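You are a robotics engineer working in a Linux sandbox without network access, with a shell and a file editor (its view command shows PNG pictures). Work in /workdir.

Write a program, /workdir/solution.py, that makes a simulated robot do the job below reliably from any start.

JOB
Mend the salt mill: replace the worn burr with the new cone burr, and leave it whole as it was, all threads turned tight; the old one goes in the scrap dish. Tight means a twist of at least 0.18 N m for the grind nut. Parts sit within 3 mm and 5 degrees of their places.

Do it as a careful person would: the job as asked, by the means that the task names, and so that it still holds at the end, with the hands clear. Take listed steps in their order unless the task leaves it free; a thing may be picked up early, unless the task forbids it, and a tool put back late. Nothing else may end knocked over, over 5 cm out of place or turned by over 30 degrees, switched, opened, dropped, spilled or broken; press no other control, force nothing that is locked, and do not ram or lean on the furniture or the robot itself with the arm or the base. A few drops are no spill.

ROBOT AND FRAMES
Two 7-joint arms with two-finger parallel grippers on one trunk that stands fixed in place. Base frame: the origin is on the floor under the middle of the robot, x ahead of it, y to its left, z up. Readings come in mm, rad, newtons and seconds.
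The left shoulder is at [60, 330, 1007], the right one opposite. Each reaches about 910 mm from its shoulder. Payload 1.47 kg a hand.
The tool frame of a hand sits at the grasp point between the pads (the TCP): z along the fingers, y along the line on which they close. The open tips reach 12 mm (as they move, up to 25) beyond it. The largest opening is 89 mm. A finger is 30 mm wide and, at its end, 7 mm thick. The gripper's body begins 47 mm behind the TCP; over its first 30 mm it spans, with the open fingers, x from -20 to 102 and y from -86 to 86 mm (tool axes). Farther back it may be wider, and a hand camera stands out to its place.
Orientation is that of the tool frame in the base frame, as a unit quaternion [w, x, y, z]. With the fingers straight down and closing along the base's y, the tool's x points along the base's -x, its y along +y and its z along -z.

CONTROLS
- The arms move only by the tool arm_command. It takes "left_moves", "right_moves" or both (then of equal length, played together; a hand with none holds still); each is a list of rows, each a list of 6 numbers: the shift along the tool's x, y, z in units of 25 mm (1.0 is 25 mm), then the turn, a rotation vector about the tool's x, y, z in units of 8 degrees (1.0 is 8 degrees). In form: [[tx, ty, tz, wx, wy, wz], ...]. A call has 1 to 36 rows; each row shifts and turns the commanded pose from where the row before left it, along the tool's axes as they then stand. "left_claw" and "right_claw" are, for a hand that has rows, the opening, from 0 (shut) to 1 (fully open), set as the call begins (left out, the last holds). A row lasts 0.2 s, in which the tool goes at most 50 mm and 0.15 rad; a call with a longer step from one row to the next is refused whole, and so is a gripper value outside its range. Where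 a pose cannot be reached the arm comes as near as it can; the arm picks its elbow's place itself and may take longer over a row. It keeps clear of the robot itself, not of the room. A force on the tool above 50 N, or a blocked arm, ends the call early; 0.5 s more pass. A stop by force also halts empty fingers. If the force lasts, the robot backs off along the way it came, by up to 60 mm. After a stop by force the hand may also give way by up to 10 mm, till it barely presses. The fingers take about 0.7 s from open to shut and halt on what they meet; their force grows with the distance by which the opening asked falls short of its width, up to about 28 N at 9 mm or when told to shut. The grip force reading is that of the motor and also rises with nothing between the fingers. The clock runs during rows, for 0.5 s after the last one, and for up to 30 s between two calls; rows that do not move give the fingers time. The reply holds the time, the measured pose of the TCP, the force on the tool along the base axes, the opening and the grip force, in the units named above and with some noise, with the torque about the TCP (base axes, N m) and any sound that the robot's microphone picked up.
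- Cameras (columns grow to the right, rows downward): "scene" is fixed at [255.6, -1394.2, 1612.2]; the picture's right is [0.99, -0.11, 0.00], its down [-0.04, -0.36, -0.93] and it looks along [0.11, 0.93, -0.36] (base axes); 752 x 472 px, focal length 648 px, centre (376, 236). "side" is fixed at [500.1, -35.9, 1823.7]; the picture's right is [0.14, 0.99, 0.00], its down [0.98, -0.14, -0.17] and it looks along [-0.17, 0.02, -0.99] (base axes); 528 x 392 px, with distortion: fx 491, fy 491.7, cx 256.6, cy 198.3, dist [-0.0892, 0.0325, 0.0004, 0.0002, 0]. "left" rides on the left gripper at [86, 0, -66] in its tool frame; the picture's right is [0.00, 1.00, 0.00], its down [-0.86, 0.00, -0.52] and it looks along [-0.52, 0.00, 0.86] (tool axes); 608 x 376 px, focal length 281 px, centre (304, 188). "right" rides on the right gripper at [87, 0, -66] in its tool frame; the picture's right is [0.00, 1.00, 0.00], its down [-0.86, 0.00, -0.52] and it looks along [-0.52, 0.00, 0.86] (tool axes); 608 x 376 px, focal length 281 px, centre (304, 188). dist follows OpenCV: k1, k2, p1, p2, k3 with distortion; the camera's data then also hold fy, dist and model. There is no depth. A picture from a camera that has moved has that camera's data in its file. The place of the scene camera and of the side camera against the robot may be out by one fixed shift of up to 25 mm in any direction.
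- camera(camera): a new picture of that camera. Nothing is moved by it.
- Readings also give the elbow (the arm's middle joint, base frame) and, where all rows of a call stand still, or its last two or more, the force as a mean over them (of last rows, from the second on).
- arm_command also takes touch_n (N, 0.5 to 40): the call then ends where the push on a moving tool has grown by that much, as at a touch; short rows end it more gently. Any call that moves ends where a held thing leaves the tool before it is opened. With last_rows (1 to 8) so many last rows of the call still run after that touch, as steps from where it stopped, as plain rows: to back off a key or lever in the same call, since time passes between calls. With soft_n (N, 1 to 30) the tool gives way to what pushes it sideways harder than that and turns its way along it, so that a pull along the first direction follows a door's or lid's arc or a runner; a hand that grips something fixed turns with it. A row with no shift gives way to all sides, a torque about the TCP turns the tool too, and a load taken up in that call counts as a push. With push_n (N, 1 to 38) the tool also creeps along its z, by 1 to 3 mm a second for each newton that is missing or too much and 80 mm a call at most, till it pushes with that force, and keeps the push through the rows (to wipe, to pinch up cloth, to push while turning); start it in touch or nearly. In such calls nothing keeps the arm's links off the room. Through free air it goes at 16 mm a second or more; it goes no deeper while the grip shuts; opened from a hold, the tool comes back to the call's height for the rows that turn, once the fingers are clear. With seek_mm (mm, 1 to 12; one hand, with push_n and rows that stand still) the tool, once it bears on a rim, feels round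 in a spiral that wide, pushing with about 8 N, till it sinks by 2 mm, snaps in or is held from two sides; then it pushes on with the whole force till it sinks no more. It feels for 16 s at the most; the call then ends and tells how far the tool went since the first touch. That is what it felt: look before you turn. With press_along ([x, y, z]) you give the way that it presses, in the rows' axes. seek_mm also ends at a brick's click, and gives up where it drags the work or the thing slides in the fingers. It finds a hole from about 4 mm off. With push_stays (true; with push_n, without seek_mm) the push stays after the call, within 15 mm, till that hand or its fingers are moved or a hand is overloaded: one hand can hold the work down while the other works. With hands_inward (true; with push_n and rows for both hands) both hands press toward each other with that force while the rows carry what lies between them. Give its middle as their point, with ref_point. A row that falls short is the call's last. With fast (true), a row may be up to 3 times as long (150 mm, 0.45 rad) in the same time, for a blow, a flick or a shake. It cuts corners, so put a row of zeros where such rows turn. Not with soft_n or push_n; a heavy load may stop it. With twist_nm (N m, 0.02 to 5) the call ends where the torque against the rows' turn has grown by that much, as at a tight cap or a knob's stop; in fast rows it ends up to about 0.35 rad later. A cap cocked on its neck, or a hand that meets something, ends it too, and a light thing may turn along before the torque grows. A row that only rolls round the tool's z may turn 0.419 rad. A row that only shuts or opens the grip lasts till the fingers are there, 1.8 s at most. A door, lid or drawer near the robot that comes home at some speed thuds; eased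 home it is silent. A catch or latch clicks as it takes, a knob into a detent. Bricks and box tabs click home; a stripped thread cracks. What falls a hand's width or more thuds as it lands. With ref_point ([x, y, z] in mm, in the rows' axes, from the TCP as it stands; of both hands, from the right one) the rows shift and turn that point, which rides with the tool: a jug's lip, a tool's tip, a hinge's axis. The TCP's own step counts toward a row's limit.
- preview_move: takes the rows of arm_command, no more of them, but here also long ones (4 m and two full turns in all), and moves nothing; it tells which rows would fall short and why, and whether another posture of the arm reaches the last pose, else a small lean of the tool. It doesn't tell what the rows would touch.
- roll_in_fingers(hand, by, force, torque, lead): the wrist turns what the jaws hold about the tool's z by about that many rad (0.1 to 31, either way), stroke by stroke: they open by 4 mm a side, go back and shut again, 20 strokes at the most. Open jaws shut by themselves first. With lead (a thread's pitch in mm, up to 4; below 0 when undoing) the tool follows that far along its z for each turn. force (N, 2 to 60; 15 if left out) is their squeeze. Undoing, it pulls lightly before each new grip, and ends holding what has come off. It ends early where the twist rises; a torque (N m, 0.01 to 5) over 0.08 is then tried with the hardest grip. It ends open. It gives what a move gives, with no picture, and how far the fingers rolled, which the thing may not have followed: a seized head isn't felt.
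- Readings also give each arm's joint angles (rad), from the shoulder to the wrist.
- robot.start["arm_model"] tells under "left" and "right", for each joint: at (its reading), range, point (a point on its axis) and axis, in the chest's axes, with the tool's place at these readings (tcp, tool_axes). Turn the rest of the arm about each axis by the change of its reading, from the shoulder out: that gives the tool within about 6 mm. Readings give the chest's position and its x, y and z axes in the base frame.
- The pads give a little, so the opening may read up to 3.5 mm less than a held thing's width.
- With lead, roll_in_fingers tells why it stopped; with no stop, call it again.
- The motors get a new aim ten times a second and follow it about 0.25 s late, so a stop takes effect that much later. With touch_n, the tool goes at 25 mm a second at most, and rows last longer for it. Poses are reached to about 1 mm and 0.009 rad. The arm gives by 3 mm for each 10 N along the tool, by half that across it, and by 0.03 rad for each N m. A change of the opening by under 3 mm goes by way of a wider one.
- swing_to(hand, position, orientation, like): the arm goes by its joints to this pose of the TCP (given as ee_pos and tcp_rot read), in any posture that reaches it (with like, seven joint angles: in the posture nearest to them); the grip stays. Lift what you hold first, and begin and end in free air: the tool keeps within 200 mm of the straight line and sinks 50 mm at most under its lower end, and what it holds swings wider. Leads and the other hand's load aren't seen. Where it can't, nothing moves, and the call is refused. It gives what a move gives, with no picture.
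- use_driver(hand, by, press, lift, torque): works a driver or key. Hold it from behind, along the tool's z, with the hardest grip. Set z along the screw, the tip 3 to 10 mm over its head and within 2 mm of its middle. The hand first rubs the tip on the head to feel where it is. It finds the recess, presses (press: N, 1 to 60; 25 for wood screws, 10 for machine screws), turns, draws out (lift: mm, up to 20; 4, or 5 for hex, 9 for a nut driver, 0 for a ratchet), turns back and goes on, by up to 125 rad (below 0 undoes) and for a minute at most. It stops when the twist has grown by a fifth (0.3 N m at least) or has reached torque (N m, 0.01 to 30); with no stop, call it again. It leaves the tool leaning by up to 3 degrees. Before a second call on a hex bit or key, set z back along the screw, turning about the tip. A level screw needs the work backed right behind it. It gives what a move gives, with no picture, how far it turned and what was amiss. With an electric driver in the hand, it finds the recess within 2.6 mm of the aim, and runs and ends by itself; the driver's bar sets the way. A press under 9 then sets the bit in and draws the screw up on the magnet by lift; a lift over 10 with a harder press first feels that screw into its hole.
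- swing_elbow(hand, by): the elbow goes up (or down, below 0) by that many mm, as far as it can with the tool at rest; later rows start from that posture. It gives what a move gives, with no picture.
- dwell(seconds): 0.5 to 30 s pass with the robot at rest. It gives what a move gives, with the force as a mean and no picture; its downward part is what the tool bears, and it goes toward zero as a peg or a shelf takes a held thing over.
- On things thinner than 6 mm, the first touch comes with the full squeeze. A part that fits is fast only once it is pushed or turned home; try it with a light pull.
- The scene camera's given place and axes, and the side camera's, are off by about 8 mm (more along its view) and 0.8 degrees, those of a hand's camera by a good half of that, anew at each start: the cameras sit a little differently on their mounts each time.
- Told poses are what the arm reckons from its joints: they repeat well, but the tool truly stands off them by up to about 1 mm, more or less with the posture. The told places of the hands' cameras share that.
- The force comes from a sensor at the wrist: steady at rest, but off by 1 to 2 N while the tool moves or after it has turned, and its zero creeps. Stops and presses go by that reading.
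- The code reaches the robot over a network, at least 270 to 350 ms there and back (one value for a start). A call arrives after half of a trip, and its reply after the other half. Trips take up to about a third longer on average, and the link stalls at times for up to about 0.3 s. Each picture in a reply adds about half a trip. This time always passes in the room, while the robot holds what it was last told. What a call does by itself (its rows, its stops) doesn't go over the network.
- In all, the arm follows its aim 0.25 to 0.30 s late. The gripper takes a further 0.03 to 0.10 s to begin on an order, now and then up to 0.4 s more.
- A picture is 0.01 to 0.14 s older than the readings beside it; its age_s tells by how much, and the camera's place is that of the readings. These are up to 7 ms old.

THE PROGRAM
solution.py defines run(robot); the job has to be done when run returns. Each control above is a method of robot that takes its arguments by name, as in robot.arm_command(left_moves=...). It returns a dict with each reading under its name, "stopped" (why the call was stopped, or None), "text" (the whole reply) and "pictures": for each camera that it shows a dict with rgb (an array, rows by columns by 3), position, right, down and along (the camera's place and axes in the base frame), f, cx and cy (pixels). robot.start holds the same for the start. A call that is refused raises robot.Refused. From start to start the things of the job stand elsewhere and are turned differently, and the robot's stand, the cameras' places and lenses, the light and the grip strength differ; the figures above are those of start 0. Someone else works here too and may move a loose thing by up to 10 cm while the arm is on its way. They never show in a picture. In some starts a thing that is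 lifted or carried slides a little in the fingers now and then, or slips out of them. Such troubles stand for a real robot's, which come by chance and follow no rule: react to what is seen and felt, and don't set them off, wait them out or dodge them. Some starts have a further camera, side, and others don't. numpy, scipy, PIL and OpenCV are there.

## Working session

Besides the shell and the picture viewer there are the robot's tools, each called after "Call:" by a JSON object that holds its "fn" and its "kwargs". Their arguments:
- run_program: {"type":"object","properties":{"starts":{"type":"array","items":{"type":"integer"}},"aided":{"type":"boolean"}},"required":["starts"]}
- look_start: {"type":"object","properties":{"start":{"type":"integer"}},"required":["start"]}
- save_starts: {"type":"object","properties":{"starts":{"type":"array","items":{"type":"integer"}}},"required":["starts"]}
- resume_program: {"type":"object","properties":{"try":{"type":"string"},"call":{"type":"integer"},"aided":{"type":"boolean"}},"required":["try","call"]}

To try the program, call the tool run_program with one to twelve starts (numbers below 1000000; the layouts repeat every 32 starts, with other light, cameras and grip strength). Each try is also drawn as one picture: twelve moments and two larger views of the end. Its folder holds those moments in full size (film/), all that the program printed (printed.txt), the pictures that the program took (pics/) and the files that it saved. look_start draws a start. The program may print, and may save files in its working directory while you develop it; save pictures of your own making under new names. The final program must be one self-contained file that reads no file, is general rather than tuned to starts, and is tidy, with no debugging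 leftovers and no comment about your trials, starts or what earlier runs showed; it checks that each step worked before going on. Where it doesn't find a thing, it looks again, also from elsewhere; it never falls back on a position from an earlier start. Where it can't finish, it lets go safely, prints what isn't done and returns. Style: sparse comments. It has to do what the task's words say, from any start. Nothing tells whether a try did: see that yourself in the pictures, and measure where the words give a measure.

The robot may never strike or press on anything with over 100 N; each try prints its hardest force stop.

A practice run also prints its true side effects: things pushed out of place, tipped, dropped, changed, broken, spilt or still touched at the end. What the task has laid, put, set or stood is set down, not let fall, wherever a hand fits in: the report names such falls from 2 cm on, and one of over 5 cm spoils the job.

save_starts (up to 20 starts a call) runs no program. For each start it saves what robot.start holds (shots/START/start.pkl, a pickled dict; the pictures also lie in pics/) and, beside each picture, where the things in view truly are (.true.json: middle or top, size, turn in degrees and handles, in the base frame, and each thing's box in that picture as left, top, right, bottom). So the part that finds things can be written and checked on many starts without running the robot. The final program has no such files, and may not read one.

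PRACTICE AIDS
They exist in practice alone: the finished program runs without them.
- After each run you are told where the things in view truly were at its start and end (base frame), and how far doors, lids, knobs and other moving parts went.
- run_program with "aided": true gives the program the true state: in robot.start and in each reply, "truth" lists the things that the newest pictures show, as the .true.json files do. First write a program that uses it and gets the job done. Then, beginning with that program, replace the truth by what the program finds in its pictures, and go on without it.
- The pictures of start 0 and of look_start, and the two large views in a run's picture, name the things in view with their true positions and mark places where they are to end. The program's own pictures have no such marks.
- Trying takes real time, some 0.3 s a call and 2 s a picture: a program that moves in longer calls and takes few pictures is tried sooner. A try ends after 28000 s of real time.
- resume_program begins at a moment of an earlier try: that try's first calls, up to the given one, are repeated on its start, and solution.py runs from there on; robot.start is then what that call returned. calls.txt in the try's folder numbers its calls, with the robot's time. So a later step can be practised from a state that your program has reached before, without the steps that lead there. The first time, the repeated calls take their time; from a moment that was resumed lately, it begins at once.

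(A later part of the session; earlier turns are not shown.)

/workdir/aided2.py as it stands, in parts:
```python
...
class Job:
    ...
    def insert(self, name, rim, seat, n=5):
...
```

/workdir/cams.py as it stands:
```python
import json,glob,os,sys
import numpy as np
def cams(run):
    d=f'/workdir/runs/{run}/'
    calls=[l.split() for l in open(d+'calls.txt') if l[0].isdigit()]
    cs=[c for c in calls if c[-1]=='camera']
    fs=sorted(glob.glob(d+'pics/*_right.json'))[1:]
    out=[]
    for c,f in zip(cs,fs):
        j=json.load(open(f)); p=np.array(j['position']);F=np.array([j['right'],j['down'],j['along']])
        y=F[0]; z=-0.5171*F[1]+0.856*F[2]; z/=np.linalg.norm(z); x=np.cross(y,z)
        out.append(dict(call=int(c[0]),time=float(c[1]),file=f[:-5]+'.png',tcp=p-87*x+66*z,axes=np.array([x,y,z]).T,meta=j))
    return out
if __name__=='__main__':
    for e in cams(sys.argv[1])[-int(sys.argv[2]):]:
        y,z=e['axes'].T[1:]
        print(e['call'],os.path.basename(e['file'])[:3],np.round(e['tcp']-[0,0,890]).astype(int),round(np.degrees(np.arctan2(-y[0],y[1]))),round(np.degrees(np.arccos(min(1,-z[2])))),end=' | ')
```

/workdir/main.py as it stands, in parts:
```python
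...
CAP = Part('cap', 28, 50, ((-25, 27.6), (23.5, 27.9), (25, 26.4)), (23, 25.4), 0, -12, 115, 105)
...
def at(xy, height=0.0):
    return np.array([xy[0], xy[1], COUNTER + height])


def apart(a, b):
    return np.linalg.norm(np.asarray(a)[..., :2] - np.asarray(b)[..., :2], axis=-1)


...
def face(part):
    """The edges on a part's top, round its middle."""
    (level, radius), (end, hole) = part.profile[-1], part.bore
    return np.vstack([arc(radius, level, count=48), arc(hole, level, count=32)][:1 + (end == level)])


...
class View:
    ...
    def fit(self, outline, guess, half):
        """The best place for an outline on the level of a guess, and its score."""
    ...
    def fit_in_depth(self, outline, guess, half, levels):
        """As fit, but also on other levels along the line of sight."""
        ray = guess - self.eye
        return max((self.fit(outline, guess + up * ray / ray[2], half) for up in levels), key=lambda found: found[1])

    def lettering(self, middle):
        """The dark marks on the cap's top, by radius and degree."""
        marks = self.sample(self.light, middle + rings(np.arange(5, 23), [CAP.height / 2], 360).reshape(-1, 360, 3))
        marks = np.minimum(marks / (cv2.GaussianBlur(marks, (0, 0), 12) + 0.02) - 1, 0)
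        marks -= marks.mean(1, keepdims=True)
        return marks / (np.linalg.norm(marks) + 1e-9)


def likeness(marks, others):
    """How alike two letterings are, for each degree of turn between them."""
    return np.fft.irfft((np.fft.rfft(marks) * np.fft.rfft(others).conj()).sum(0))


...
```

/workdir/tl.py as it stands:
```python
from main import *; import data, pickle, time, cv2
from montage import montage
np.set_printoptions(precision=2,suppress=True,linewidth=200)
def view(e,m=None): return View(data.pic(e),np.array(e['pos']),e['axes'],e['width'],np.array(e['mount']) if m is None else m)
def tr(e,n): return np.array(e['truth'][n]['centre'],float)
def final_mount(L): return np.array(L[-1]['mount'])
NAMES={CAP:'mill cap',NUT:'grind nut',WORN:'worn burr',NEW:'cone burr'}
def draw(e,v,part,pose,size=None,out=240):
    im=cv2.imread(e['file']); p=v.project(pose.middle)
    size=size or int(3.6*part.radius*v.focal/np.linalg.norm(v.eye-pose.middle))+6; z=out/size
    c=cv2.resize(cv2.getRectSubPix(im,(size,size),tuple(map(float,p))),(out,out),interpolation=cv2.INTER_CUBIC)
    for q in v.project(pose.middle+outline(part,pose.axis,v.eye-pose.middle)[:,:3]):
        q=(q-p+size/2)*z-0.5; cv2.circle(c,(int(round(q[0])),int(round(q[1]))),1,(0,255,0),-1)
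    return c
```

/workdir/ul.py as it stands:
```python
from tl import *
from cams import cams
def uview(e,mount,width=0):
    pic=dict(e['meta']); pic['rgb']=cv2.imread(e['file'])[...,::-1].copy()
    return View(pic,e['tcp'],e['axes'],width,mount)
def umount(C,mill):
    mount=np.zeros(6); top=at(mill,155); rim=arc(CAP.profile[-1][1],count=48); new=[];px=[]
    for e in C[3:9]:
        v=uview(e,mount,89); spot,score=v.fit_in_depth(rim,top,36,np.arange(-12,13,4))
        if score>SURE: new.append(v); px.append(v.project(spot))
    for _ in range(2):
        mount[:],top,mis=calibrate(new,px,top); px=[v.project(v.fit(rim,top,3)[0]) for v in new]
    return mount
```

Call:
{"fn": "run_program", "kwargs": {"starts": [126,127,128,129,130,131,132,133,134,135,136,137]}}

```text
start 126: the program ran to its end; ended at 890 s after 452 calls; force stops 0; side effects: none; picture: runs/057_start126/film.png
truly, at the start (base frame, mm): salt mill middle [572.0, -107.0, 962.0], turned -131.0 degrees; cone burr middle [629.0, -4.0, 903.0], turned -25.0 degrees; mill cap middle [572.0, -107.0, 1020.0], turned -131.0 degrees; scrap top [638.0, 117.0, 894.0], turned -5.0 degrees; scrap dish middle [638.0, 117.0, 900.0], turned -5.0 degrees
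truly, at the end (base frame, mm): salt mill middle [568.0, -106.0, 962.0], turned -133.0 degrees; cone burr middle [569.0, -107.0, 1008.0], turned -33.0 degrees; mill cap middle [568.0, -106.0, 1020.0], turned -132.0 degrees; worn burr middle [643.0, 113.0, 907.0], turned -137.0 degrees; scrap top [638.0, 117.0, 894.0], turned -5.0 degrees
truly, parts that move: kitchen scale tare button slides from 0 (shut) to 2 (open) mm: -0 at the start, -0 to -0 on the way, -0 at the end; kettle switch turns from 0 (shut) to 14 (open) degrees: 0 at the start, 0 to 0 on the way, 0 at the end; cutlery drawer slides from 0 (shut) to 420 (open) mm: 0 at the start, 0 to 0 on the way, 0 at the end; cloth drawer slides from 0 (shut) to 420 (open) mm: 0 at the start, 0 to 0 on the way, 0 at the end; store cupboard door turns from 0 (shut) to 100 (open) degrees: 0 at the start, 0 to 0 on the way, 0 at the end
The mill is mended.

start 127: the program ran to its end; ended at 654 s after 347 calls; force stops 0; side effects: none; picture: runs/057_start127/film.png
truly, at the start (base frame, mm): salt mill middle [520.0, -169.0, 962.0], turned -97.0 degrees; cone burr middle [662.0, -201.0, 903.0], turned -93.0 degrees; mill cap middle [520.0, -169.0, 1020.0], turned -97.0 degrees; scrap top [600.0, 15.0, 894.0], turned 46.0 degrees; scrap dish middle [600.0, 15.0, 900.0], turned 46.0 degrees
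truly, at the end (base frame, mm): salt mill middle [519.0, -169.0, 962.0], turned -97.0 degrees; cone burr middle [519.0, -169.0, 1008.0], turned -36.0 degrees; mill cap middle [519.0, -169.0, 1020.0], turned -97.0 degrees; worn burr middle [599.0, 18.0, 907.0], turned -96.0 degrees; scrap top [600.0, 15.0, 894.0], turned 46.0 degrees; kitchen scale tare button middle [754.0, -295.0, 909.0], slid to -0.0 (shut 0.0, open 2.0)
truly, parts that move: kettle switch turns from 0 (shut) to 14 (open) degrees: 0 at the start, 0 to 0 on the way, 0 at the end; kitchen scale tare button slides from 0 (shut) to 2 (open) mm: -0 at the start, -0 to -0 on the way, -0 at the end; kettle lid turns from 0 (shut) to 82 (open) degrees: -0 at the start, -0 to -0 on the way, -0 at the end; cutlery drawer slides from 0 (shut) to 420 (open) mm: 0 at the start, 0 to 0 on the way, 0 at the end; cloth drawer slides from 0 (shut) to 420 (open) mm: 0 at the start, 0 to 0 on the way, 0 at the end; store cupboard door turns from 0 (shut) to 100 (open) degrees: 0 at the start, 0 to 0 on the way, 0 at the end
The mill is mended.

start 128: the program ran to its end; ended at 685 s after 342 calls; force stops 0; side effects: none; picture: runs/057_start128/film.png
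truly, at the start (base frame, mm): salt mill middle [488.0, 19.0, 962.0], turned -90.0 degrees; cone burr middle [568.0, 72.0, 903.0], turned -152.0 degrees; mill cap middle [488.0, 19.0, 1020.0], turned -90.0 degrees; scrap top [506.0, -131.0, 894.0], turned 116.0 degrees; scrap dish middle [506.0, -131.0, 900.0], turned 116.0 degrees
truly, at the end (base frame, mm): salt mill middle [487.0, 17.0, 962.0], turned -89.0 degrees; cone burr middle [488.0, 18.0, 1008.0], turned 172.0 degrees; mill cap middle [487.0, 17.0, 1020.0], turned -90.0 degrees; worn burr middle [505.0, -131.0, 907.0], turned -87.0 degrees; scrap top [506.0, -131.0, 894.0], turned 116.0 degrees; scrap dish middle [506.0, -131.0, 900.0], turned 116.0 degrees; cereal bowl middle [740.0, -330.0, 921.0], turned -90.0 degrees; kitchen scale tare button middle [704.0, -195.0, 909.0], slid to -0.0 (shut 0.0, open 2.0)
truly, parts that move: kettle switch turns from 0 (shut) to 14 (open) degrees: 0 at the start, 0 to 0 on the way, 0 at the end; kettle lid turns from 0 (shut) to 82 (open) degrees: -0 at the start, -0 to -0 on the way, -0 at the end; kitchen scale tare button slides from 0 (shut) to 2 (open) mm: -0 at the start, -0 to -0 on the way, -0 at the end; cutlery drawer slides from 0 (shut) to 420 (open) mm: 0 at the start, 0 to 0 on the way, 0 at the end; store cupboard door turns from 0 (shut) to 100 (open) degrees: 0 at the start, 0 to 0 on the way, 0 at the end; cloth drawer slides from 0 (shut) to 420 (open) mm: 0 at the start, 0 to 0 on the way, 0 at the end
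The mill is mended.

start 129: the program ran to its end; ended at 652 s after 349 calls; force stops 0; side effects: none; picture: runs/057_start129/film.png
truly, at the start (base frame, mm): salt mill middle [522.0, -60.0, 962.0], turned -100.0 degrees; cone burr middle [502.0, 16.0, 903.0], turned -121.0 degrees; mill cap middle [522.0, -60.0, 1020.0], turned -100.0 degrees; scrap top [465.0, 178.0, 894.0], turned 129.0 degrees; scrap dish middle [465.0, 178.0, 900.0], turned 129.0 degrees; teaspoon middle [620.0, 150.0, 897.0], turned -90.0 degrees
truly, at the end (base frame, mm): salt mill middle [522.0, -61.0, 962.0], turned -102.0 degrees; cone burr middle [522.0, -61.0, 1008.0], turned 123.0 degrees; mill cap middle [522.0, -61.0, 1020.0], turned -100.0 degrees; worn burr middle [464.0, 178.0, 907.0], turned -102.0 degrees; scrap top [465.0, 178.0, 894.0], turned 129.0 degrees; scrap dish middle [465.0, 178.0, 900.0], turned 129.0 degrees; cereal bowl middle [690.0, -280.0, 921.0], turned -90.0 degrees; kitchen scale tare button middle [654.0, -145.0, 909.0], slid to -0.0 (shut 0.0, open 2.0)
truly, parts that move: kettle switch turns from 0 (shut) to 14 (open) degrees: 0 at the start, 0 to 0 on the way, 0 at the end; kettle lid turns from 0 (shut) to 82 (open) degrees: -0 at the start, -0 to -0 on the way, -0 at the end; kitchen scale tare button slides from 0 (shut) to 2 (open) mm: -0 at the start, -0 to -0 on the way, -0 at the end; cloth drawer slides from 0 (shut) to 420 (open) mm: 0 at the start, 0 to 0 on the way, 0 at the end; store cupboard door turns from 0 (shut) to 100 (open) degrees: 0 at the start, 0 to 0 on the way, 0 at the end
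The mill is mended.

start 130: the program ran to its end; ended at 631 s after 329 calls; force stops 0; side effects: none; picture: runs/057_start130/film.png
truly, at the start (base frame, mm): salt mill middle [579.0, -196.0, 962.0], turned -102.0 degrees; cone burr middle [632.0, -56.0, 903.0], turned 151.0 degrees; mill cap middle [579.0, -196.0, 1020.0], turned -102.0 degrees; scrap top [589.0, 56.0, 894.0], turned -76.0 degrees; scrap dish middle [589.0, 56.0, 900.0], turned -76.0 degrees
truly, at the end (base frame, mm): salt mill middle [578.0, -196.0, 962.0], turned -102.0 degrees; cone burr middle [578.0, -196.0, 1008.0], turned 157.0 degrees; mill cap middle [578.0, -196.0, 1020.0], turned -103.0 degrees; worn burr middle [587.0, 54.0, 907.0], turned -97.0 degrees; scrap top [589.0, 56.0, 894.0], turned -76.0 degrees
truly, parts that move: kettle switch turns from 0 (shut) to 14 (open) degrees: 0 at the start, 0 to 0 on the way, 0 at the end; kitchen scale tare button slides from 0 (shut) to 2 (open) mm: -0 at the start, -0 to -0 on the way, -0 at the end; kettle lid turns from 0 (shut) to 82 (open) degrees: -0 at the start, -0 to -0 on the way, -0 at the end; cutlery drawer slides from 0 (shut) to 420 (open) mm: 0 at the start, 0 to 0 on the way, 0 at the end; cloth drawer slides from 0 (shut) to 420 (open) mm: 0 at the start, 0 to 0 on the way, 0 at the end; store cupboard door turns from 0 (shut) to 100 (open) degrees: 0 at the start, 0 to 0 on the way, 0 at the end
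The mill is mended.

start 131: the program ran to its end; ended at 605 s after 319 calls; force stops 0; side effects: none; picture: runs/057_start131/film.png
truly, at the start (base frame, mm): salt mill middle [493.0, -111.0, 962.0], turned -133.0 degrees; cone burr middle [600.0, 5.0, 903.0], turned 177.0 degrees; mill cap middle [493.0, -111.0, 1020.0], turned -133.0 degrees; scrap top [560.0, 130.0, 894.0], turned -90.0 degrees; scrap dish middle [560.0, 130.0, 900.0], turned -90.0 degrees; teaspoon middle [670.0, 50.0, 897.0], turned -90.0 degrees
truly, at the end (base frame, mm): salt mill middle [491.0, -112.0, 962.0], turned -132.0 degrees; cone burr middle [492.0, -112.0, 1008.0], turned 177.0 degrees; mill cap middle [491.0, -112.0, 1020.0], turned -132.0 degrees; worn burr middle [559.0, 130.0, 907.0], turned -132.0 degrees; scrap top [560.0, 130.0, 894.0], turned -90.0 degrees; kitchen scale tare button middle [704.0, -245.0, 909.0], slid to -0.0 (shut 0.0, open 2.0); cereal bowl middle [740.0, -380.0, 921.0], turned -90.0 degrees; scrap dish middle [560.0, 130.0, 900.0], turned -90.0 degrees
truly, parts that move: kettle switch turns from 0 (shut) to 14 (open) degrees: 0 at the start, 0 to 0 on the way, 0 at the end; kettle lid turns from 0 (shut) to 82 (open) degrees: -0 at the start, -0 to -0 on the way, -0 at the end; kitchen scale tare button slides from 0 (shut) to 2 (open) mm: -0 at the start, -0 to -0 on the way, -0 at the end; cutlery drawer slides from 0 (shut) to 420 (open) mm: 0 at the start, 0 to 0 on the way, 0 at the end; cloth drawer slides from 0 (shut) to 420 (open) mm: 0 at the start, 0 to 0 on the way, 0 at the end; store cupboard door turns from 0 (shut) to 100 (open) degrees: 0 at the start, 0 to 0 on the way, 0 at the end
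The mill is mended.

start 132: the program ran to its end; ended at 739 s after 379 calls; force stops 0; side effects: none; picture: runs/057_start132/film.png
truly, at the start (base frame, mm): salt mill middle [655.0, -146.0, 962.0], turned -60.0 degrees; cone burr middle [682.0, 64.0, 903.0], turned 164.0 degrees; mill cap middle [655.0, -146.0, 1020.0], turned -60.0 degrees; scrap top [597.0, 163.0, 894.0], turned -106.0 degrees
truly, at the end (base frame, mm): salt mill middle [656.0, -142.0, 962.0], turned -61.0 degrees; cone burr middle [656.0, -142.0, 1008.0], turned 157.0 degrees; mill cap middle [656.0, -142.0, 1020.0], turned -59.0 degrees; worn burr middle [602.0, 161.0, 907.0], turned -59.0 degrees; scrap top [597.0, 163.0, 894.0], turned -106.0 degrees; scrap dish middle [597.0, 163.0, 900.0], turned -106.0 degrees
truly, parts that move: kitchen scale tare button slides from 0 (shut) to 2 (open) mm: -0 at the start, -0 to -0 on the way, -0 at the end; kettle switch turns from 0 (shut) to 14 (open) degrees: 0 at the start, 0 to 0 on the way, 0 at the end; kettle lid turns from 0 (shut) to 82 (open) degrees: -0 at the start, -0 to -0 on the way, -0 at the end; cutlery drawer slides from 0 (shut) to 420 (open) mm: 0 at the start, 0 to 0 on the way, 0 at the end; cloth drawer slides from 0 (shut) to 420 (open) mm: 0 at the start, 0 to 0 on the way, 0 at the end; store cupboard door turns from 0 (shut) to 100 (open) degrees: 0 at the start, 0 to 0 on the way, 0 at the end
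The mill is mended.

start 133: the program ran to its end; ended at 636 s after 324 calls; force stops 0; side effects: none; picture: runs/057_start133/film.png
truly, at the start (base frame, mm): salt mill middle [645.0, -245.0, 962.0], turned -29.0 degrees; cone burr middle [635.0, -148.0, 903.0], turned 179.0 degrees; mill cap middle [645.0, -245.0, 1020.0], turned -29.0 degrees; scrap top [616.0, 30.0, 894.0], turned -91.0 degrees; scrap dish middle [616.0, 30.0, 900.0], turned -91.0 degrees
truly, at the end (base frame, mm): salt mill middle [646.0, -242.0, 962.0], turned -27.0 degrees; cone burr middle [646.0, -241.0, 1008.0], turned 93.0 degrees; mill cap middle [646.0, -242.0, 1020.0], turned -26.0 degrees; worn burr middle [614.0, 32.0, 907.0], turned -26.0 degrees; scrap top [616.0, 30.0, 894.0], turned -91.0 degrees
truly, parts that move: kitchen scale tare button slides from 0 (shut) to 2 (open) mm: -0 at the start, -0 to -0 on the way, -0 at the end; kettle switch turns from 0 (shut) to 14 (open) degrees: 0 at the start, 0 to 0 on the way, 0 at the end; kettle lid turns from 0 (shut) to 82 (open) degrees: -0 at the start, -0 to -0 on the way, -0 at the end; cutlery drawer slides from 0 (shut) to 420 (open) mm: 0 at the start, 0 to 0 on the way, 0 at the end; cloth drawer slides from 0 (shut) to 420 (open) mm: 0 at the start, 0 to 0 on the way, 0 at the end; store cupboard door turns from 0 (shut) to 100 (open) degrees: 0 at the start, 0 to 0 on the way, 0 at the end
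The mill is mended.

start 134: the program ran to its end; ended at 611 s after 320 calls; force stops 0; side effects: none; picture: runs/057_start134/film.png
truly, at the start (base frame, mm): salt mill middle [491.0, -188.0, 962.0], turned -45.0 degrees; cone burr middle [499.0, 15.0, 903.0], turned 9.0 degrees; mill cap middle [491.0, -188.0, 1020.0], turned -45.0 degrees; scrap top [483.0, 121.0, 894.0], turned -102.0 degrees; scrap dish middle [483.0, 121.0, 900.0], turned -102.0 degrees; teaspoon middle [620.0, 50.0, 897.0], turned -90.0 degrees; kettle switch middle [713.0, 12.0, 928.0], turned to 0.0 degrees (shut 0.0, open 14.0); kettle lid middle [811.0, 64.0, 1105.0], turned to -0.0 degrees (shut 0.0, open 82.0)
truly, at the end (base frame, mm): salt mill middle [490.0, -189.0, 962.0], turned -43.0 degrees; cone burr middle [490.0, -189.0, 1008.0], turned 64.0 degrees; mill cap middle [490.0, -189.0, 1020.0], turned -44.0 degrees; worn burr middle [483.0, 125.0, 907.0], turned -49.0 degrees; scrap top [483.0, 121.0, 894.0], turned -102.0 degrees; kitchen scale tare button middle [654.0, -245.0, 909.0], slid to -0.0 (shut 0.0, open 2.0); cereal bowl middle [690.0, -380.0, 921.0], turned -90.0 degrees; scrap dish middle [483.0, 121.0, 900.0], turned -102.0 degrees
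truly, parts that move: kettle switch turns from 0 (shut) to 14 (open) degrees: 0 at the start, 0 to 0 on the way, 0 at the end; kettle lid turns from 0 (shut) to 82 (open) degrees: -0 at the start, -0 to -0 on the way, -0 at the end; kitchen scale tare button slides from 0 (shut) to 2 (open) mm: -0 at the start, -0 to -0 on the way, -0 at the end; cloth drawer slides from 0 (shut) to 420 (open) mm: 0 at the start, 0 to 0 on the way, 0 at the end; store cupboard door turns from 0 (shut) to 100 (open) degrees: 0 at the start, 0 to 0 on the way, 0 at the end
The mill is mended.

start 135: the program ran to its end; ended at 614 s after 321 calls; force stops 0; side effects: none; picture: runs/057_start135/film.png
truly, at the start (base frame, mm): salt mill middle [583.0, -148.0, 962.0], turned -131.0 degrees; cone burr middle [590.0, -53.0, 903.0], turned 34.0 degrees; mill cap middle [583.0, -148.0, 1020.0], turned -131.0 degrees; scrap top [596.0, 120.0, 894.0], turned -123.0 degrees; scrap dish middle [596.0, 120.0, 900.0], turned -123.0 degrees
truly, at the end (base frame, mm): salt mill middle [581.0, -151.0, 962.0], turned -133.0 degrees; cone burr middle [581.0, -151.0, 1008.0], turned -32.0 degrees; mill cap middle [581.0, -151.0, 1020.0], turned -132.0 degrees; worn burr middle [598.0, 120.0, 907.0], turned -135.0 degrees; scrap top [596.0, 120.0, 894.0], turned -123.0 degrees
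truly, parts that move: kettle switch turns from 0 (shut) to 14 (open) degrees: 0 at the start, 0 to 0 on the way, 0 at the end; kitchen scale tare button slides from 0 (shut) to 2 (open) mm: -0 at the start, -0 to -0 on the way, -0 at the end; kettle lid turns from 0 (shut) to 82 (open) degrees: -0 at the start, -0 to -0 on the way, -0 at the end; cutlery drawer slides from 0 (shut) to 420 (open) mm: 0 at the start, 0 to 0 on the way, 0 at the end; cloth drawer slides from 0 (shut) to 420 (open) mm: 0 at the start, 0 to 0 on the way, 0 at the end; store cupboard door turns from 0 (shut) to 100 (open) degrees: 0 at the start, 0 to 0 on the way, 0 at the end
The mill is mended.

start 136: the program ran to its end; ended at 649 s after 325 calls; force stops 0; side effects: none; picture: runs/057_start136/film.png
truly, at the start (base frame, mm): salt mill middle [555.0, -135.0, 962.0], turned -43.0 degrees; cone burr middle [639.0, -191.0, 903.0], turned 140.0 degrees; mill cap middle [555.0, -135.0, 1020.0], turned -43.0 degrees; scrap top [591.0, 43.0, 894.0], turned 110.0 degrees; scrap dish middle [591.0, 43.0, 900.0], turned 110.0 degrees; teaspoon middle [720.0, 0.0, 897.0], turned -90.0 degrees
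truly, at the end (base frame, mm): salt mill middle [557.0, -130.0, 962.0], turned -42.0 degrees; cone burr middle [557.0, -130.0, 1008.0], turned -151.0 degrees; mill cap middle [557.0, -130.0, 1020.0], turned -34.0 degrees; worn burr middle [591.0, 46.0, 907.0], turned -39.0 degrees; scrap top [591.0, 43.0, 894.0], turned 110.0 degrees; kitchen scale tare button middle [754.0, -295.0, 909.0], slid to -0.0 (shut 0.0, open 2.0)
truly, parts that move: kettle switch turns from 0 (shut) to 14 (open) degrees: 0 at the start, 0 to 0 on the way, 0 at the end; kitchen scale tare button slides from 0 (shut) to 2 (open) mm: -0 at the start, -0 to -0 on the way, -0 at the end; kettle lid turns from 0 (shut) to 82 (open) degrees: -0 at the start, -0 to -0 on the way, -0 at the end; cutlery drawer slides from 0 (shut) to 420 (open) mm: 0 at the start, 0 to 0 on the way, 0 at the end; cloth drawer slides from 0 (shut) to 420 (open) mm: 0 at the start, 0 to 0 on the way, 0 at the end; store cupboard door turns from 0 (shut) to 100 (open) degrees: 0 at the start, 0 to 0 on the way, 0 at the end
The mill is mended.

start 137: the program ran to its end; ended at 638 s after 327 calls; force stops 0; side effects: none; picture: runs/057_start137/film.png
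truly, at the start (base frame, mm): salt mill middle [472.0, -67.0, 962.0], turned -108.0 degrees; cone burr middle [552.0, -99.0, 903.0], turned -114.0 degrees; mill cap middle [472.0, -67.0, 1020.0], turned -108.0 degrees; scrap top [475.0, 100.0, 894.0], turned -95.0 degrees; scrap dish middle [475.0, 100.0, 900.0], turned -95.0 degrees
truly, at the end (base frame, mm): salt mill middle [472.0, -68.0, 962.0], turned -110.0 degrees; cone burr middle [472.0, -67.0, 1008.0], turned -98.0 degrees; mill cap middle [472.0, -68.0, 1020.0], turned -109.0 degrees; worn burr middle [475.0, 101.0, 907.0], turned -106.0 degrees; scrap top [475.0, 100.0, 894.0], turned -95.0 degrees; scrap dish middle [475.0, 100.0, 900.0], turned -95.0 degrees; kitchen scale tare button middle [704.0, -245.0, 909.0], slid to -0.0 (shut 0.0, open 2.0); cereal bowl middle [740.0, -380.0, 921.0], turned -90.0 degrees
truly, parts that move: kettle switch turns from 0 (shut) to 14 (open) degrees: 0 at the start, 0 to 0 on the way, 0 at the end; kettle lid turns from 0 (shut) to 82 (open) degrees: -0 at the start, -0 to -0 on the way, -0 at the end; kitchen scale tare button slides from 0 (shut) to 2 (open) mm: -0 at the start, -0 to -0 on the way, -0 at the end; cutlery drawer slides from 0 (shut) to 420 (open) mm: 0 at the start, 0 to 0 on the way, 0 at the end; cloth drawer slides from 0 (shut) to 420 (open) mm: 0 at the start, 0 to 0 on the way, 0 at the end; store cupboard door turns from 0 (shut) to 100 (open) degrees: 0 at the start, 0 to 0 on the way, 0 at the end
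The mill is mended.
```

```bash
cd /workdir; cmp main.py solution.py && cmp main.py main_v11.py && echo same; grep -c dwell runs/057_start*/calls.txt | tr '\n' ' '; echo; for s in 126 132 136; do echo == $s; grep dwell runs/057_start$s/calls.txt | tr '\n' ' '; echo; done; python cams.py 057_start136 12; echo; tail -28 runs/057_start136/calls.txt | tr '\n' ' '
```

```text
same
runs/057_start126/calls.txt:2 runs/057_start127/calls.txt:1 runs/057_start128/calls.txt:1 runs/057_start129/calls.txt:1 runs/057_start130/calls.txt:0 runs/057_start131/calls.txt:0 runs/057_start132/calls.txt:1 runs/057_start133/calls.txt:0 runs/057_start134/calls.txt:0 runs/057_start135/calls.txt:0 runs/057_start136/calls.txt:0 runs/057_start137/calls.txt:0 
== 126
190 396.4 s dwell 221 448.4 s dwell 
== 132
55 117.6 s dwell 
== 136

283 326 [ 556 -129  195] -143 0 | 285 328 [ 556 -129  195] 127 0 | 291 335 [ 556 -128  196] 127 0 | 293 337 [ 556 -129  196] -143 0 | 296 340 [ 589 -380  195] -143 0 | 298 342 [ 590 -379  195] 127 0 | 301 345 [ 590 -380   83] 154 0 | 303 348 [ 589 -380   38] 154 0 | 305 350 [ 589 -380   38] 154 0 | 307 352 [ 557 -128  231] 172 0 | 320 365 [ 556 -129  196] -143 0 | 322 368 [ 557 -128  195] 127 0 | 
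298 596.4 s camera 299 600.3 s arm_command 300 602.3 s arm_command 301 602.7 s camera 302 605.9 s arm_command 303 606.3 s camera 304 608.6 s arm_command 305 609.0 s camera 306 614.2 s arm_command 307 614.6 s camera 308 616.2 s arm_command 309 620.3 s arm_command 310 621.6 s arm_command 311 623.0 s arm_command 312 624.3 s arm_command 313 626.6 s arm_command 314 628.8 s arm_command 315 631.3 s arm_command 316 632.4 s arm_command 317 633.8 s arm_command 318 635.4 s arm_command 319 637.4 s arm_command 320 637.8 s camera 321 640.3 s arm_command 322 640.7 s camera 323 642.7 s arm_command 324 644.5 s arm_command 325 649.2 s arm_command 
```

```bash
cd /workdir && cat > t43.py <<'E'
from ul import *
import sys
run=sys.argv[1]; mill0=np.array(eval(sys.argv[2]),float)
C=cams(run); m=umount(C,mill0)
print([ (e['call'],int(e['tcp'][2]-890)) for e in C[10:22]])
def mid(v,guess,half=8):
    return v.fit(face(CAP),guess,half)
e0=[e for a,e in zip(C,C[1:]) if e['call']==a['call']+1][0]
v0=uview(e0,m,89); m0,s=mid(v0,at(mill0,130)); ref=v0.lettering(m0); print('ref',e0['call'],m0,s)
ims=[cv2.imread(e0['file'])]
for e in C[-8:]:
    v=uview(e,m,56); h=e['tcp'][2]-890
    far=apart(e['tcp'],mill0)>50
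    g=at(e['tcp'],25) if far else at(e['tcp'],h-13) if h>220 else at(mill0,130)
    c,s=mid(v,g); a=likeness(ref,v.lettering(c)); y=e['axes'][:,1]
    o=np.argsort(-a)[:1]
    print(e['call'],round(h),round(np.degrees(np.arctan2(-y[0],y[1]))),c,round(s,2),'turn',o,a[o]); ims.append(cv2.imread(e['file']))
cv2.imwrite('/tmp/s2.png',np.vstack([np.hstack([im[40:376,104:504] for im in ims[i:i+3]]) for i in (0,3,6)]))
E
python t43.py 057_start136 "(556,-133)"
```

```text
[(31, 195), (33, 195), (38, 195), (42, 195), (45, 195), (47, 195), (48, 195), (63, 196), (65, 195), (120, 195), (122, 195), (135, 83)]
ref 48 [ 554.93 -131.29 1020.  ] 1.5616160975314983
296 195 -143 [ 589.6  -380.35  915.  ] 2.14 turn [27] [0.61]
298 195 127 [ 589.17 -379.57  915.  ] 1.39 turn [28] [0.55]
301 83 154 [ 589.27 -380.21  915.  ] 1.91 turn [27] [0.79]
303 38 154 [ 588.76 -380.    915.  ] 1.23 turn [25] [0.61]
305 38 154 [ 588.82 -379.77  915.  ] 1.24 turn [25] [0.59]
307 231 172 [ 556.5  -127.81 1108.4 ] 0.87 turn [2] [0.49]
320 196 -143 [ 556.76 -128.89 1020.  ] 1.04 turn [352] [0.64]
322 195 127 [ 557.01 -128.58 1020.  ] 1.34 turn [351] [0.89]
```

View /tmp/s2.png

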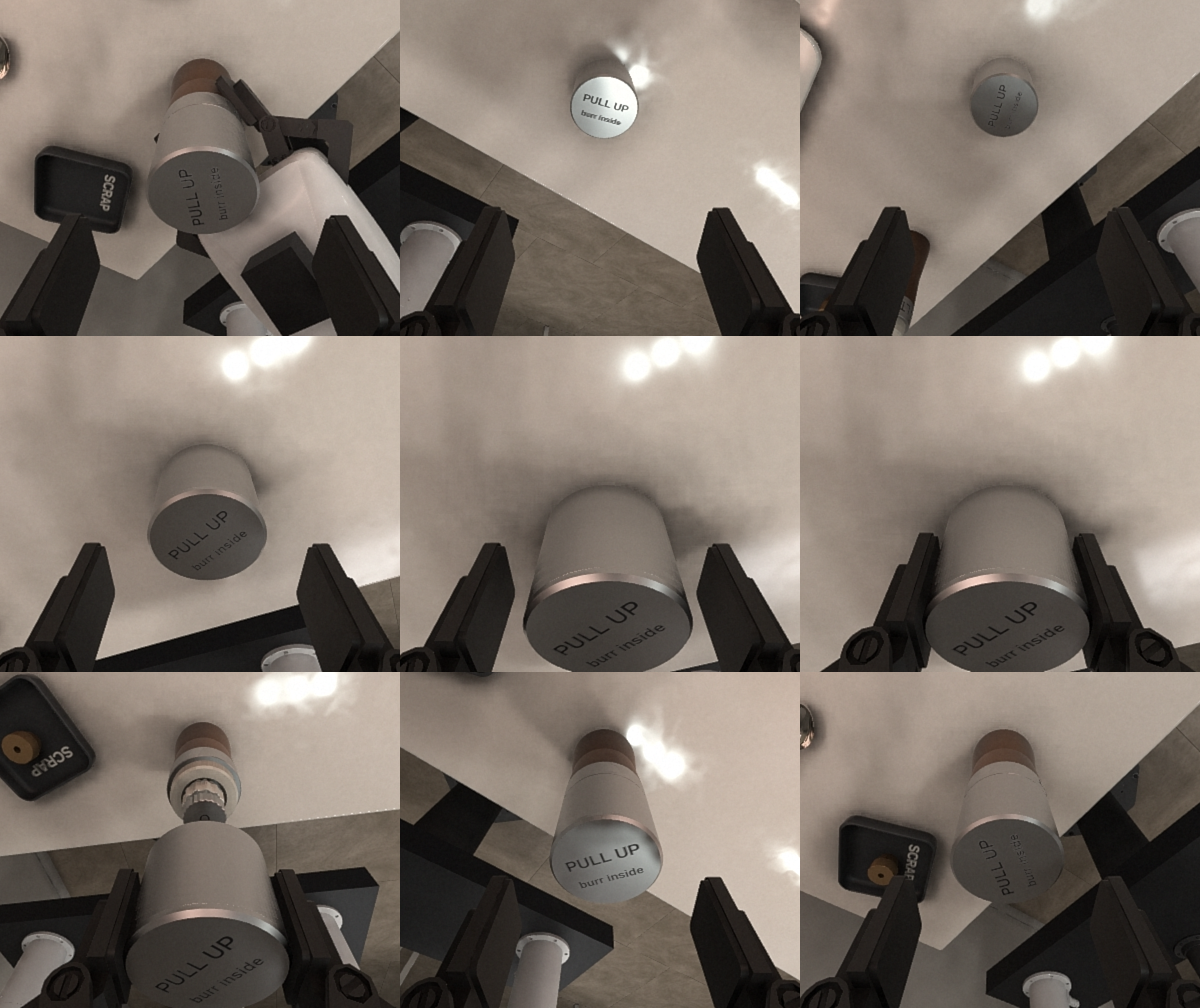

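```bash
cd /workdir && cat > t44.py <<'E'
from ul import *
import sys
from multiprocessing import Pool
def one(run):
    try:
        C=cams(run); e0=[e for a,e in zip(C,C[1:]) if e['call']==a['call']+1][0]
        mill0=e0['tcp'][:2]; m=umount(C,mill0)
        v0=uview(e0,m,89); ref=v0.lettering(v0.fit(face(CAP),at(mill0,130),5)[0])
        yawof=lambda e:np.degrees(np.arctan2(-e['axes'][0,1],e['axes'][1,1]))
        def read(e,h,w):
            v=uview(e,m,w); c,s=v.fit_in_depth(face(CAP),at(e['tcp'],h),4,np.arange(-4,4.1,1) if h>150 else [0]); a=likeness(ref,v.lettering(c)); return a.argmax(),a.max()
        k=max(i for i,e in enumerate(C) if e['tcp'][2]-890>225)
        p=max(i for i,e in enumerate(C[:k]) if 78<e['tcp'][2]-890<88)
        t0,q0=read(C[p],25,78); t1,q1=read(C[k],C[k]['tcp'][2]-903,56); t2,q2=read(C[-1],130,74)
        w=lambda a:round((a+180)%360-180)
        change=w(yawof(C[k])+t1-yawof(C[p])-t0)
        return f"{run[-3:]} err {w(-t2)} -> {w(change-t2)} q {q0:.2f} {q1:.2f} {q2:.2f}"
    except Exception as x: return run+' '+repr(x)[:50]
if __name__=='__main__':
    runs=[f'052_start{s}' for s in range(114,126) if s!=120]+[f'057_start{s}' for s in range(126,138)]
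    with Pool(6) as P: print('\n'.join(P.map(one,runs)))
E
time python t44.py; for s in 126 127 128 129 132; do echo == $s; n=$(grep -m1 dwell runs/057_start$s/calls.txt | cut -d' ' -f1); grep dwell runs/057_start$s/calls.txt | tr '\n' ' '; python cams.py 057_start$s 200 | tr '|' '\n' | awk -v n=$n '$1>n-14 && $1<n+14' | tr '\n' '|'; echo; done
```

```text
114 err -1 -> -1 q 0.83 0.83 0.72
115 err -1 -> -1 q 0.84 0.78 0.75
116 err 1 -> 1 q 0.86 0.65 0.91
117 err 0 -> 0 q 0.63 0.62 0.83
118 err 1 -> 11 q 0.17 0.32 0.89
119 err 1 -> 1 q 0.69 0.78 0.88
121 err -1 -> -1 q 0.81 0.71 0.66
122 err 0 -> 0 q 0.62 0.63 0.91
123 err 0 -> -13 q 0.24 0.34 0.30
124 err 2 -> 2 q 0.81 0.75 0.82
125 err 1 -> -2 q 0.60 0.51 0.93
126 err 0 -> 0 q 0.84 0.82 0.75
127 err -1 -> 0 q 0.72 0.27 0.66
128 err -1 -> -1 q 0.83 0.58 0.79
129 err -1 -> -2 q 0.91 0.82 0.67
130 err -1 -> 160 q 0.88 0.16 0.95
131 err 2 -> -4 q 0.24 0.29 0.20
132 err 0 -> -16 q 0.88 0.14 0.81
133 err 2 -> 2 q 0.66 0.72 0.65
134 err 0 -> -1 q 0.73 0.77 0.74
135 err -1 -> 0 q 0.86 0.78 0.76
136 err 9 -> 5 q 0.78 0.74 0.88
137 err 0 -> 0 q 0.79 0.82 0.91
== 126
190 396.4 s dwell 221 448.4 s dwell  177 212 [ 610 -260  196] 127 0 | 179 214 [ 609 -260  196] -143 0 | 182 218 [ 609 -260   46] 147 0 | 184 220 [ 608 -259   28] 147 0 | 186 222 [ 608 -259   28] 147 0 | 192 229 [ 571 -108  195] 127 0 | 194 231 [ 572 -108  195] -143 0 | 196 233 [ 583 -154  195] 174 0 | 198 235 [ 583 -154  196] 84 0 | 202 239 [ 600 -142  177] 84 0 |
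== 127
149 314.3 s dwell  137 167 [ 520 -169  196] -143 0 | 139 169 [ 521 -169  196] 127 0 | 142 172 [ 662 -200  196] 127 0 | 144 174 [ 662 -201  196] -143 0 | 147 178 [ 661 -202   58] -18 0 | 153 184 [ 661 -202  196] -143 0 | 155 186 [ 660 -200  196] 127 0 | 157 189 [ 585 -249  195] 84 0 | 159 191 [ 585 -250  196] 174 0 |
== 128
187 383.5 s dwell  175 209 [488  19 196] -143 0 | 177 211 [487  19 196] 127 0 | 180 214 [ 510 -420  195] 127 0 | 182 217 [ 509 -421  195] -143 0 | 185 220 [ 509 -420   47] -151 0 | 191 226 [ 509 -421  196] -143 0 | 193 228 [ 509 -421  196] 127 0 | 195 231 [ 449 -390  195] 127 0 | 197 233 [ 449 -390  196] -143 0 |
== 129
300 568.1 s dwell  288 331 [523 -60 195] 127 0 | 290 333 [521 -62 196] -143 0 | 293 336 [ 490 -300  196] -143 0 | 295 338 [ 490 -300  195] 127 0 | 298 342 [ 489 -300   83] 174 0 | 304 348 [ 489 -301  196] -143 0 | 306 350 [ 488 -299  196] 127 0 | 308 352 [ 535 -360  195] 127 0 | 310 354 [ 534 -360  196] -143 0 |
== 132
55 117.6 s dwell  43 055 [ 655 -145  195] -143 0 | 45 057 [ 655 -146  195] 127 0 | 46 058 [ 655 -146  195] 127 0 | 61 078 [ 653 -370  195] 127 0 | 63 080 [ 652 -369  194] -143 0 | 65 083 [ 655 -314  195] -143 0 | 67 085 [ 655 -316  195] 127 0 |
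real	0m37.783s
user	1m12.690s
sys	0m0.944s
```

```bash
cd /workdir; python cams.py 057_start126 200 | tr '|' '\n' | awk '$1>200 && $1<262' | tr '\n' '|'; echo; python - <<'E'
import cv2,numpy as np,ast,re,sys
sys.path.insert(0,'.')
from cams import cams
def at(run,call): return min(cams(run),key=lambda e:abs(e['call']-call))
ims=[]
for s,c in ((126,186),(126,196),(126,219),(126,226),(132,61),(127,147),(128,185),(129,298)):
    e=at(f'057_start{s}',c); im=cv2.resize(cv2.imread(e['file']),None,fx=.62,fy=.62); cv2.putText(im,f"{s} call {e['call']}",(5,18),0,0.55,(0,255,255),2); ims.append(im)
cv2.imwrite('/tmp/s3.png',np.vstack([np.hstack(ims[:4]),np.hstack(ims[4:])]))
src=open('solution.py').read(); t=ast.parse(src)
names={n.name for n in ast.walk(t) if isinstance(n,(ast.FunctionDef,ast.ClassDef))}|{n.id for n in ast.walk(t) if isinstance(n,ast.Name) and isinstance(n.ctx,ast.Store) and n.id.isupper()}
print('unused:',[n for n in names if len(re.findall(r'\b'+n+r'\b',src))<2])
print([l.strip() for l in src.splitlines() if re.search(r'print\(|open\(|truth|pickle|^import|^from',l)])
print('lines',src.count('\n'),'max',max(map(len,src.splitlines())))
E
cmp solution.py runs/057_start126/solution.py && echo "file is the one that was tried"
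```

```text
 202 239 [ 600 -142  177] 84 0 | 206 244 [ 599 -142  178] 173 0 | 209 247 [ 572 -108  195] -143 0 | 211 249 [ 572 -108  195] 127 0 | 214 252 [ 600 -142  195] 85 0 | 216 254 [ 599 -142  197] 175 0 | 219 258 [ 601 -143   46] 129 24 | 225 264 [ 600 -143  195] 85 0 | 227 266 [ 600 -142  196] 175 0 | 231 270 [ 599 -143  158] 175 1 | 235 275 [ 601 -142  157] 85 0 | 239 279 [ 600 -144   47] 129 32 | 250 291 [ 610 -500  196] -143 0 | 252 293 [ 609 -500  196] 127 0 | 256 297 [ 610 -501   77] 127 0 | 260 302 [ 609 -501   77] -143 0 |
unused: []
['from collections import namedtuple', 'from copy import copy', 'import cv2', 'import numpy as np', 'from scipy import ndimage', 'from scipy.optimize import least_squares', 'from scipy.spatial.transform import Rotation', "print('The mill is mended.')", "print(f'Stopped: {trouble}. Not done: ' + '; '.join(name for name, _ in steps) + '.')", "print(f'The hands could not be taken clear: {trouble}.')"]
lines 1388 max 120
file is the one that was tried
```

View /tmp/s3.png

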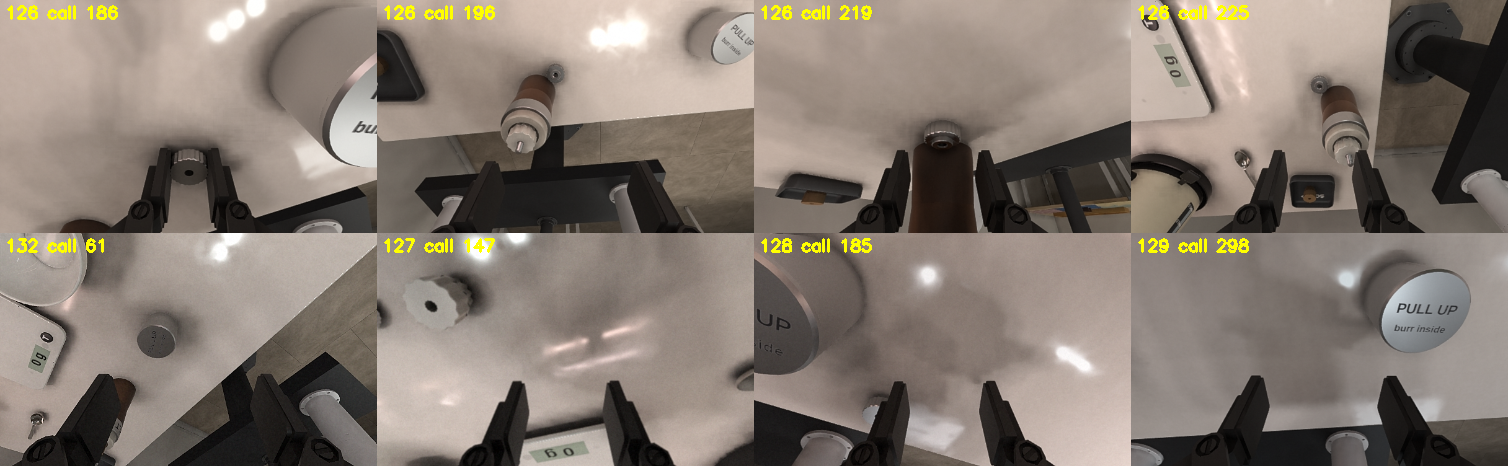

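View /workdir/runs/057_start126/film.png

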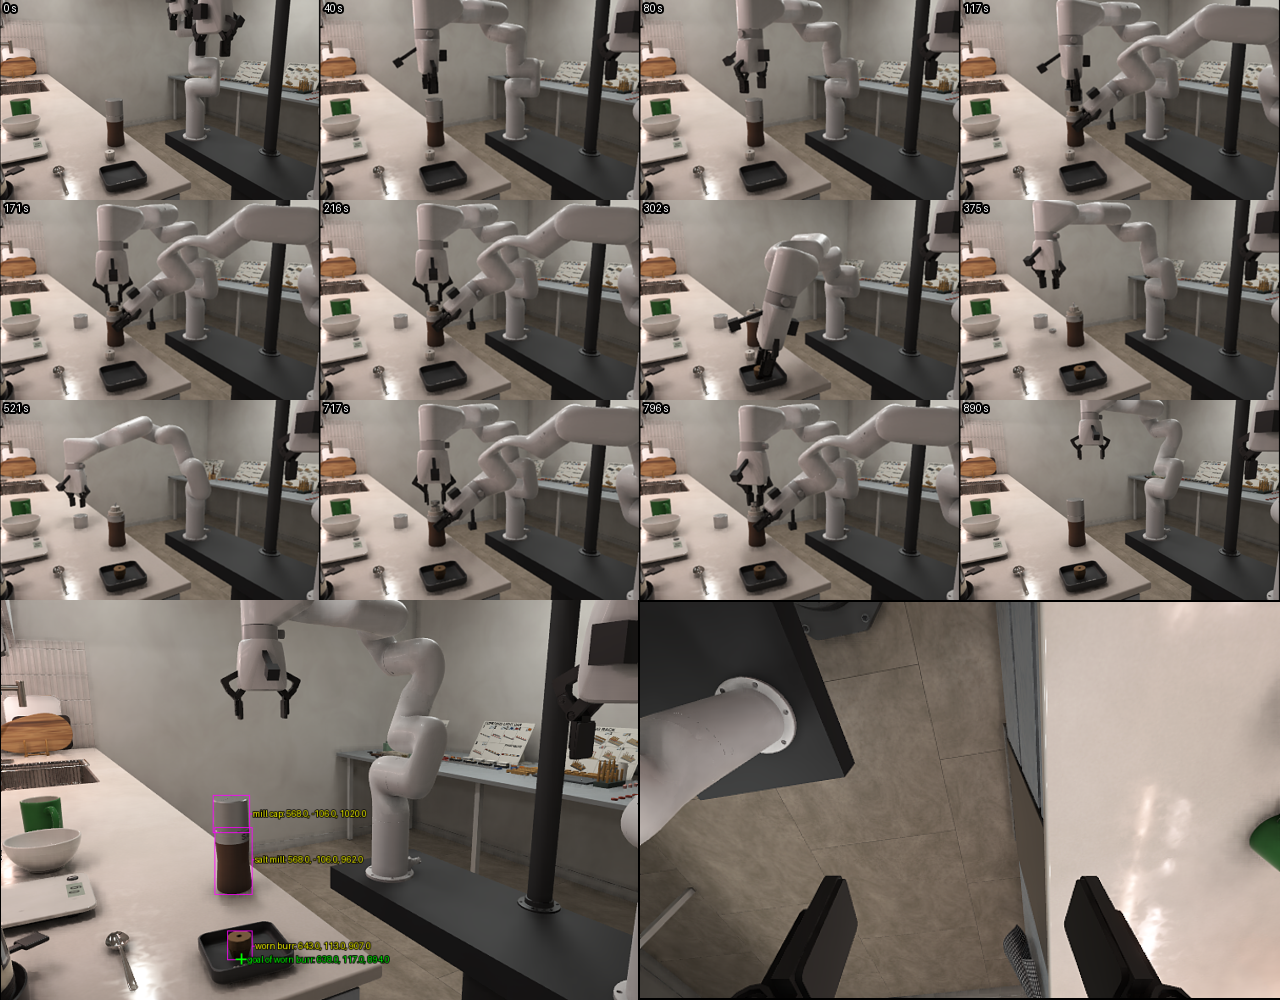

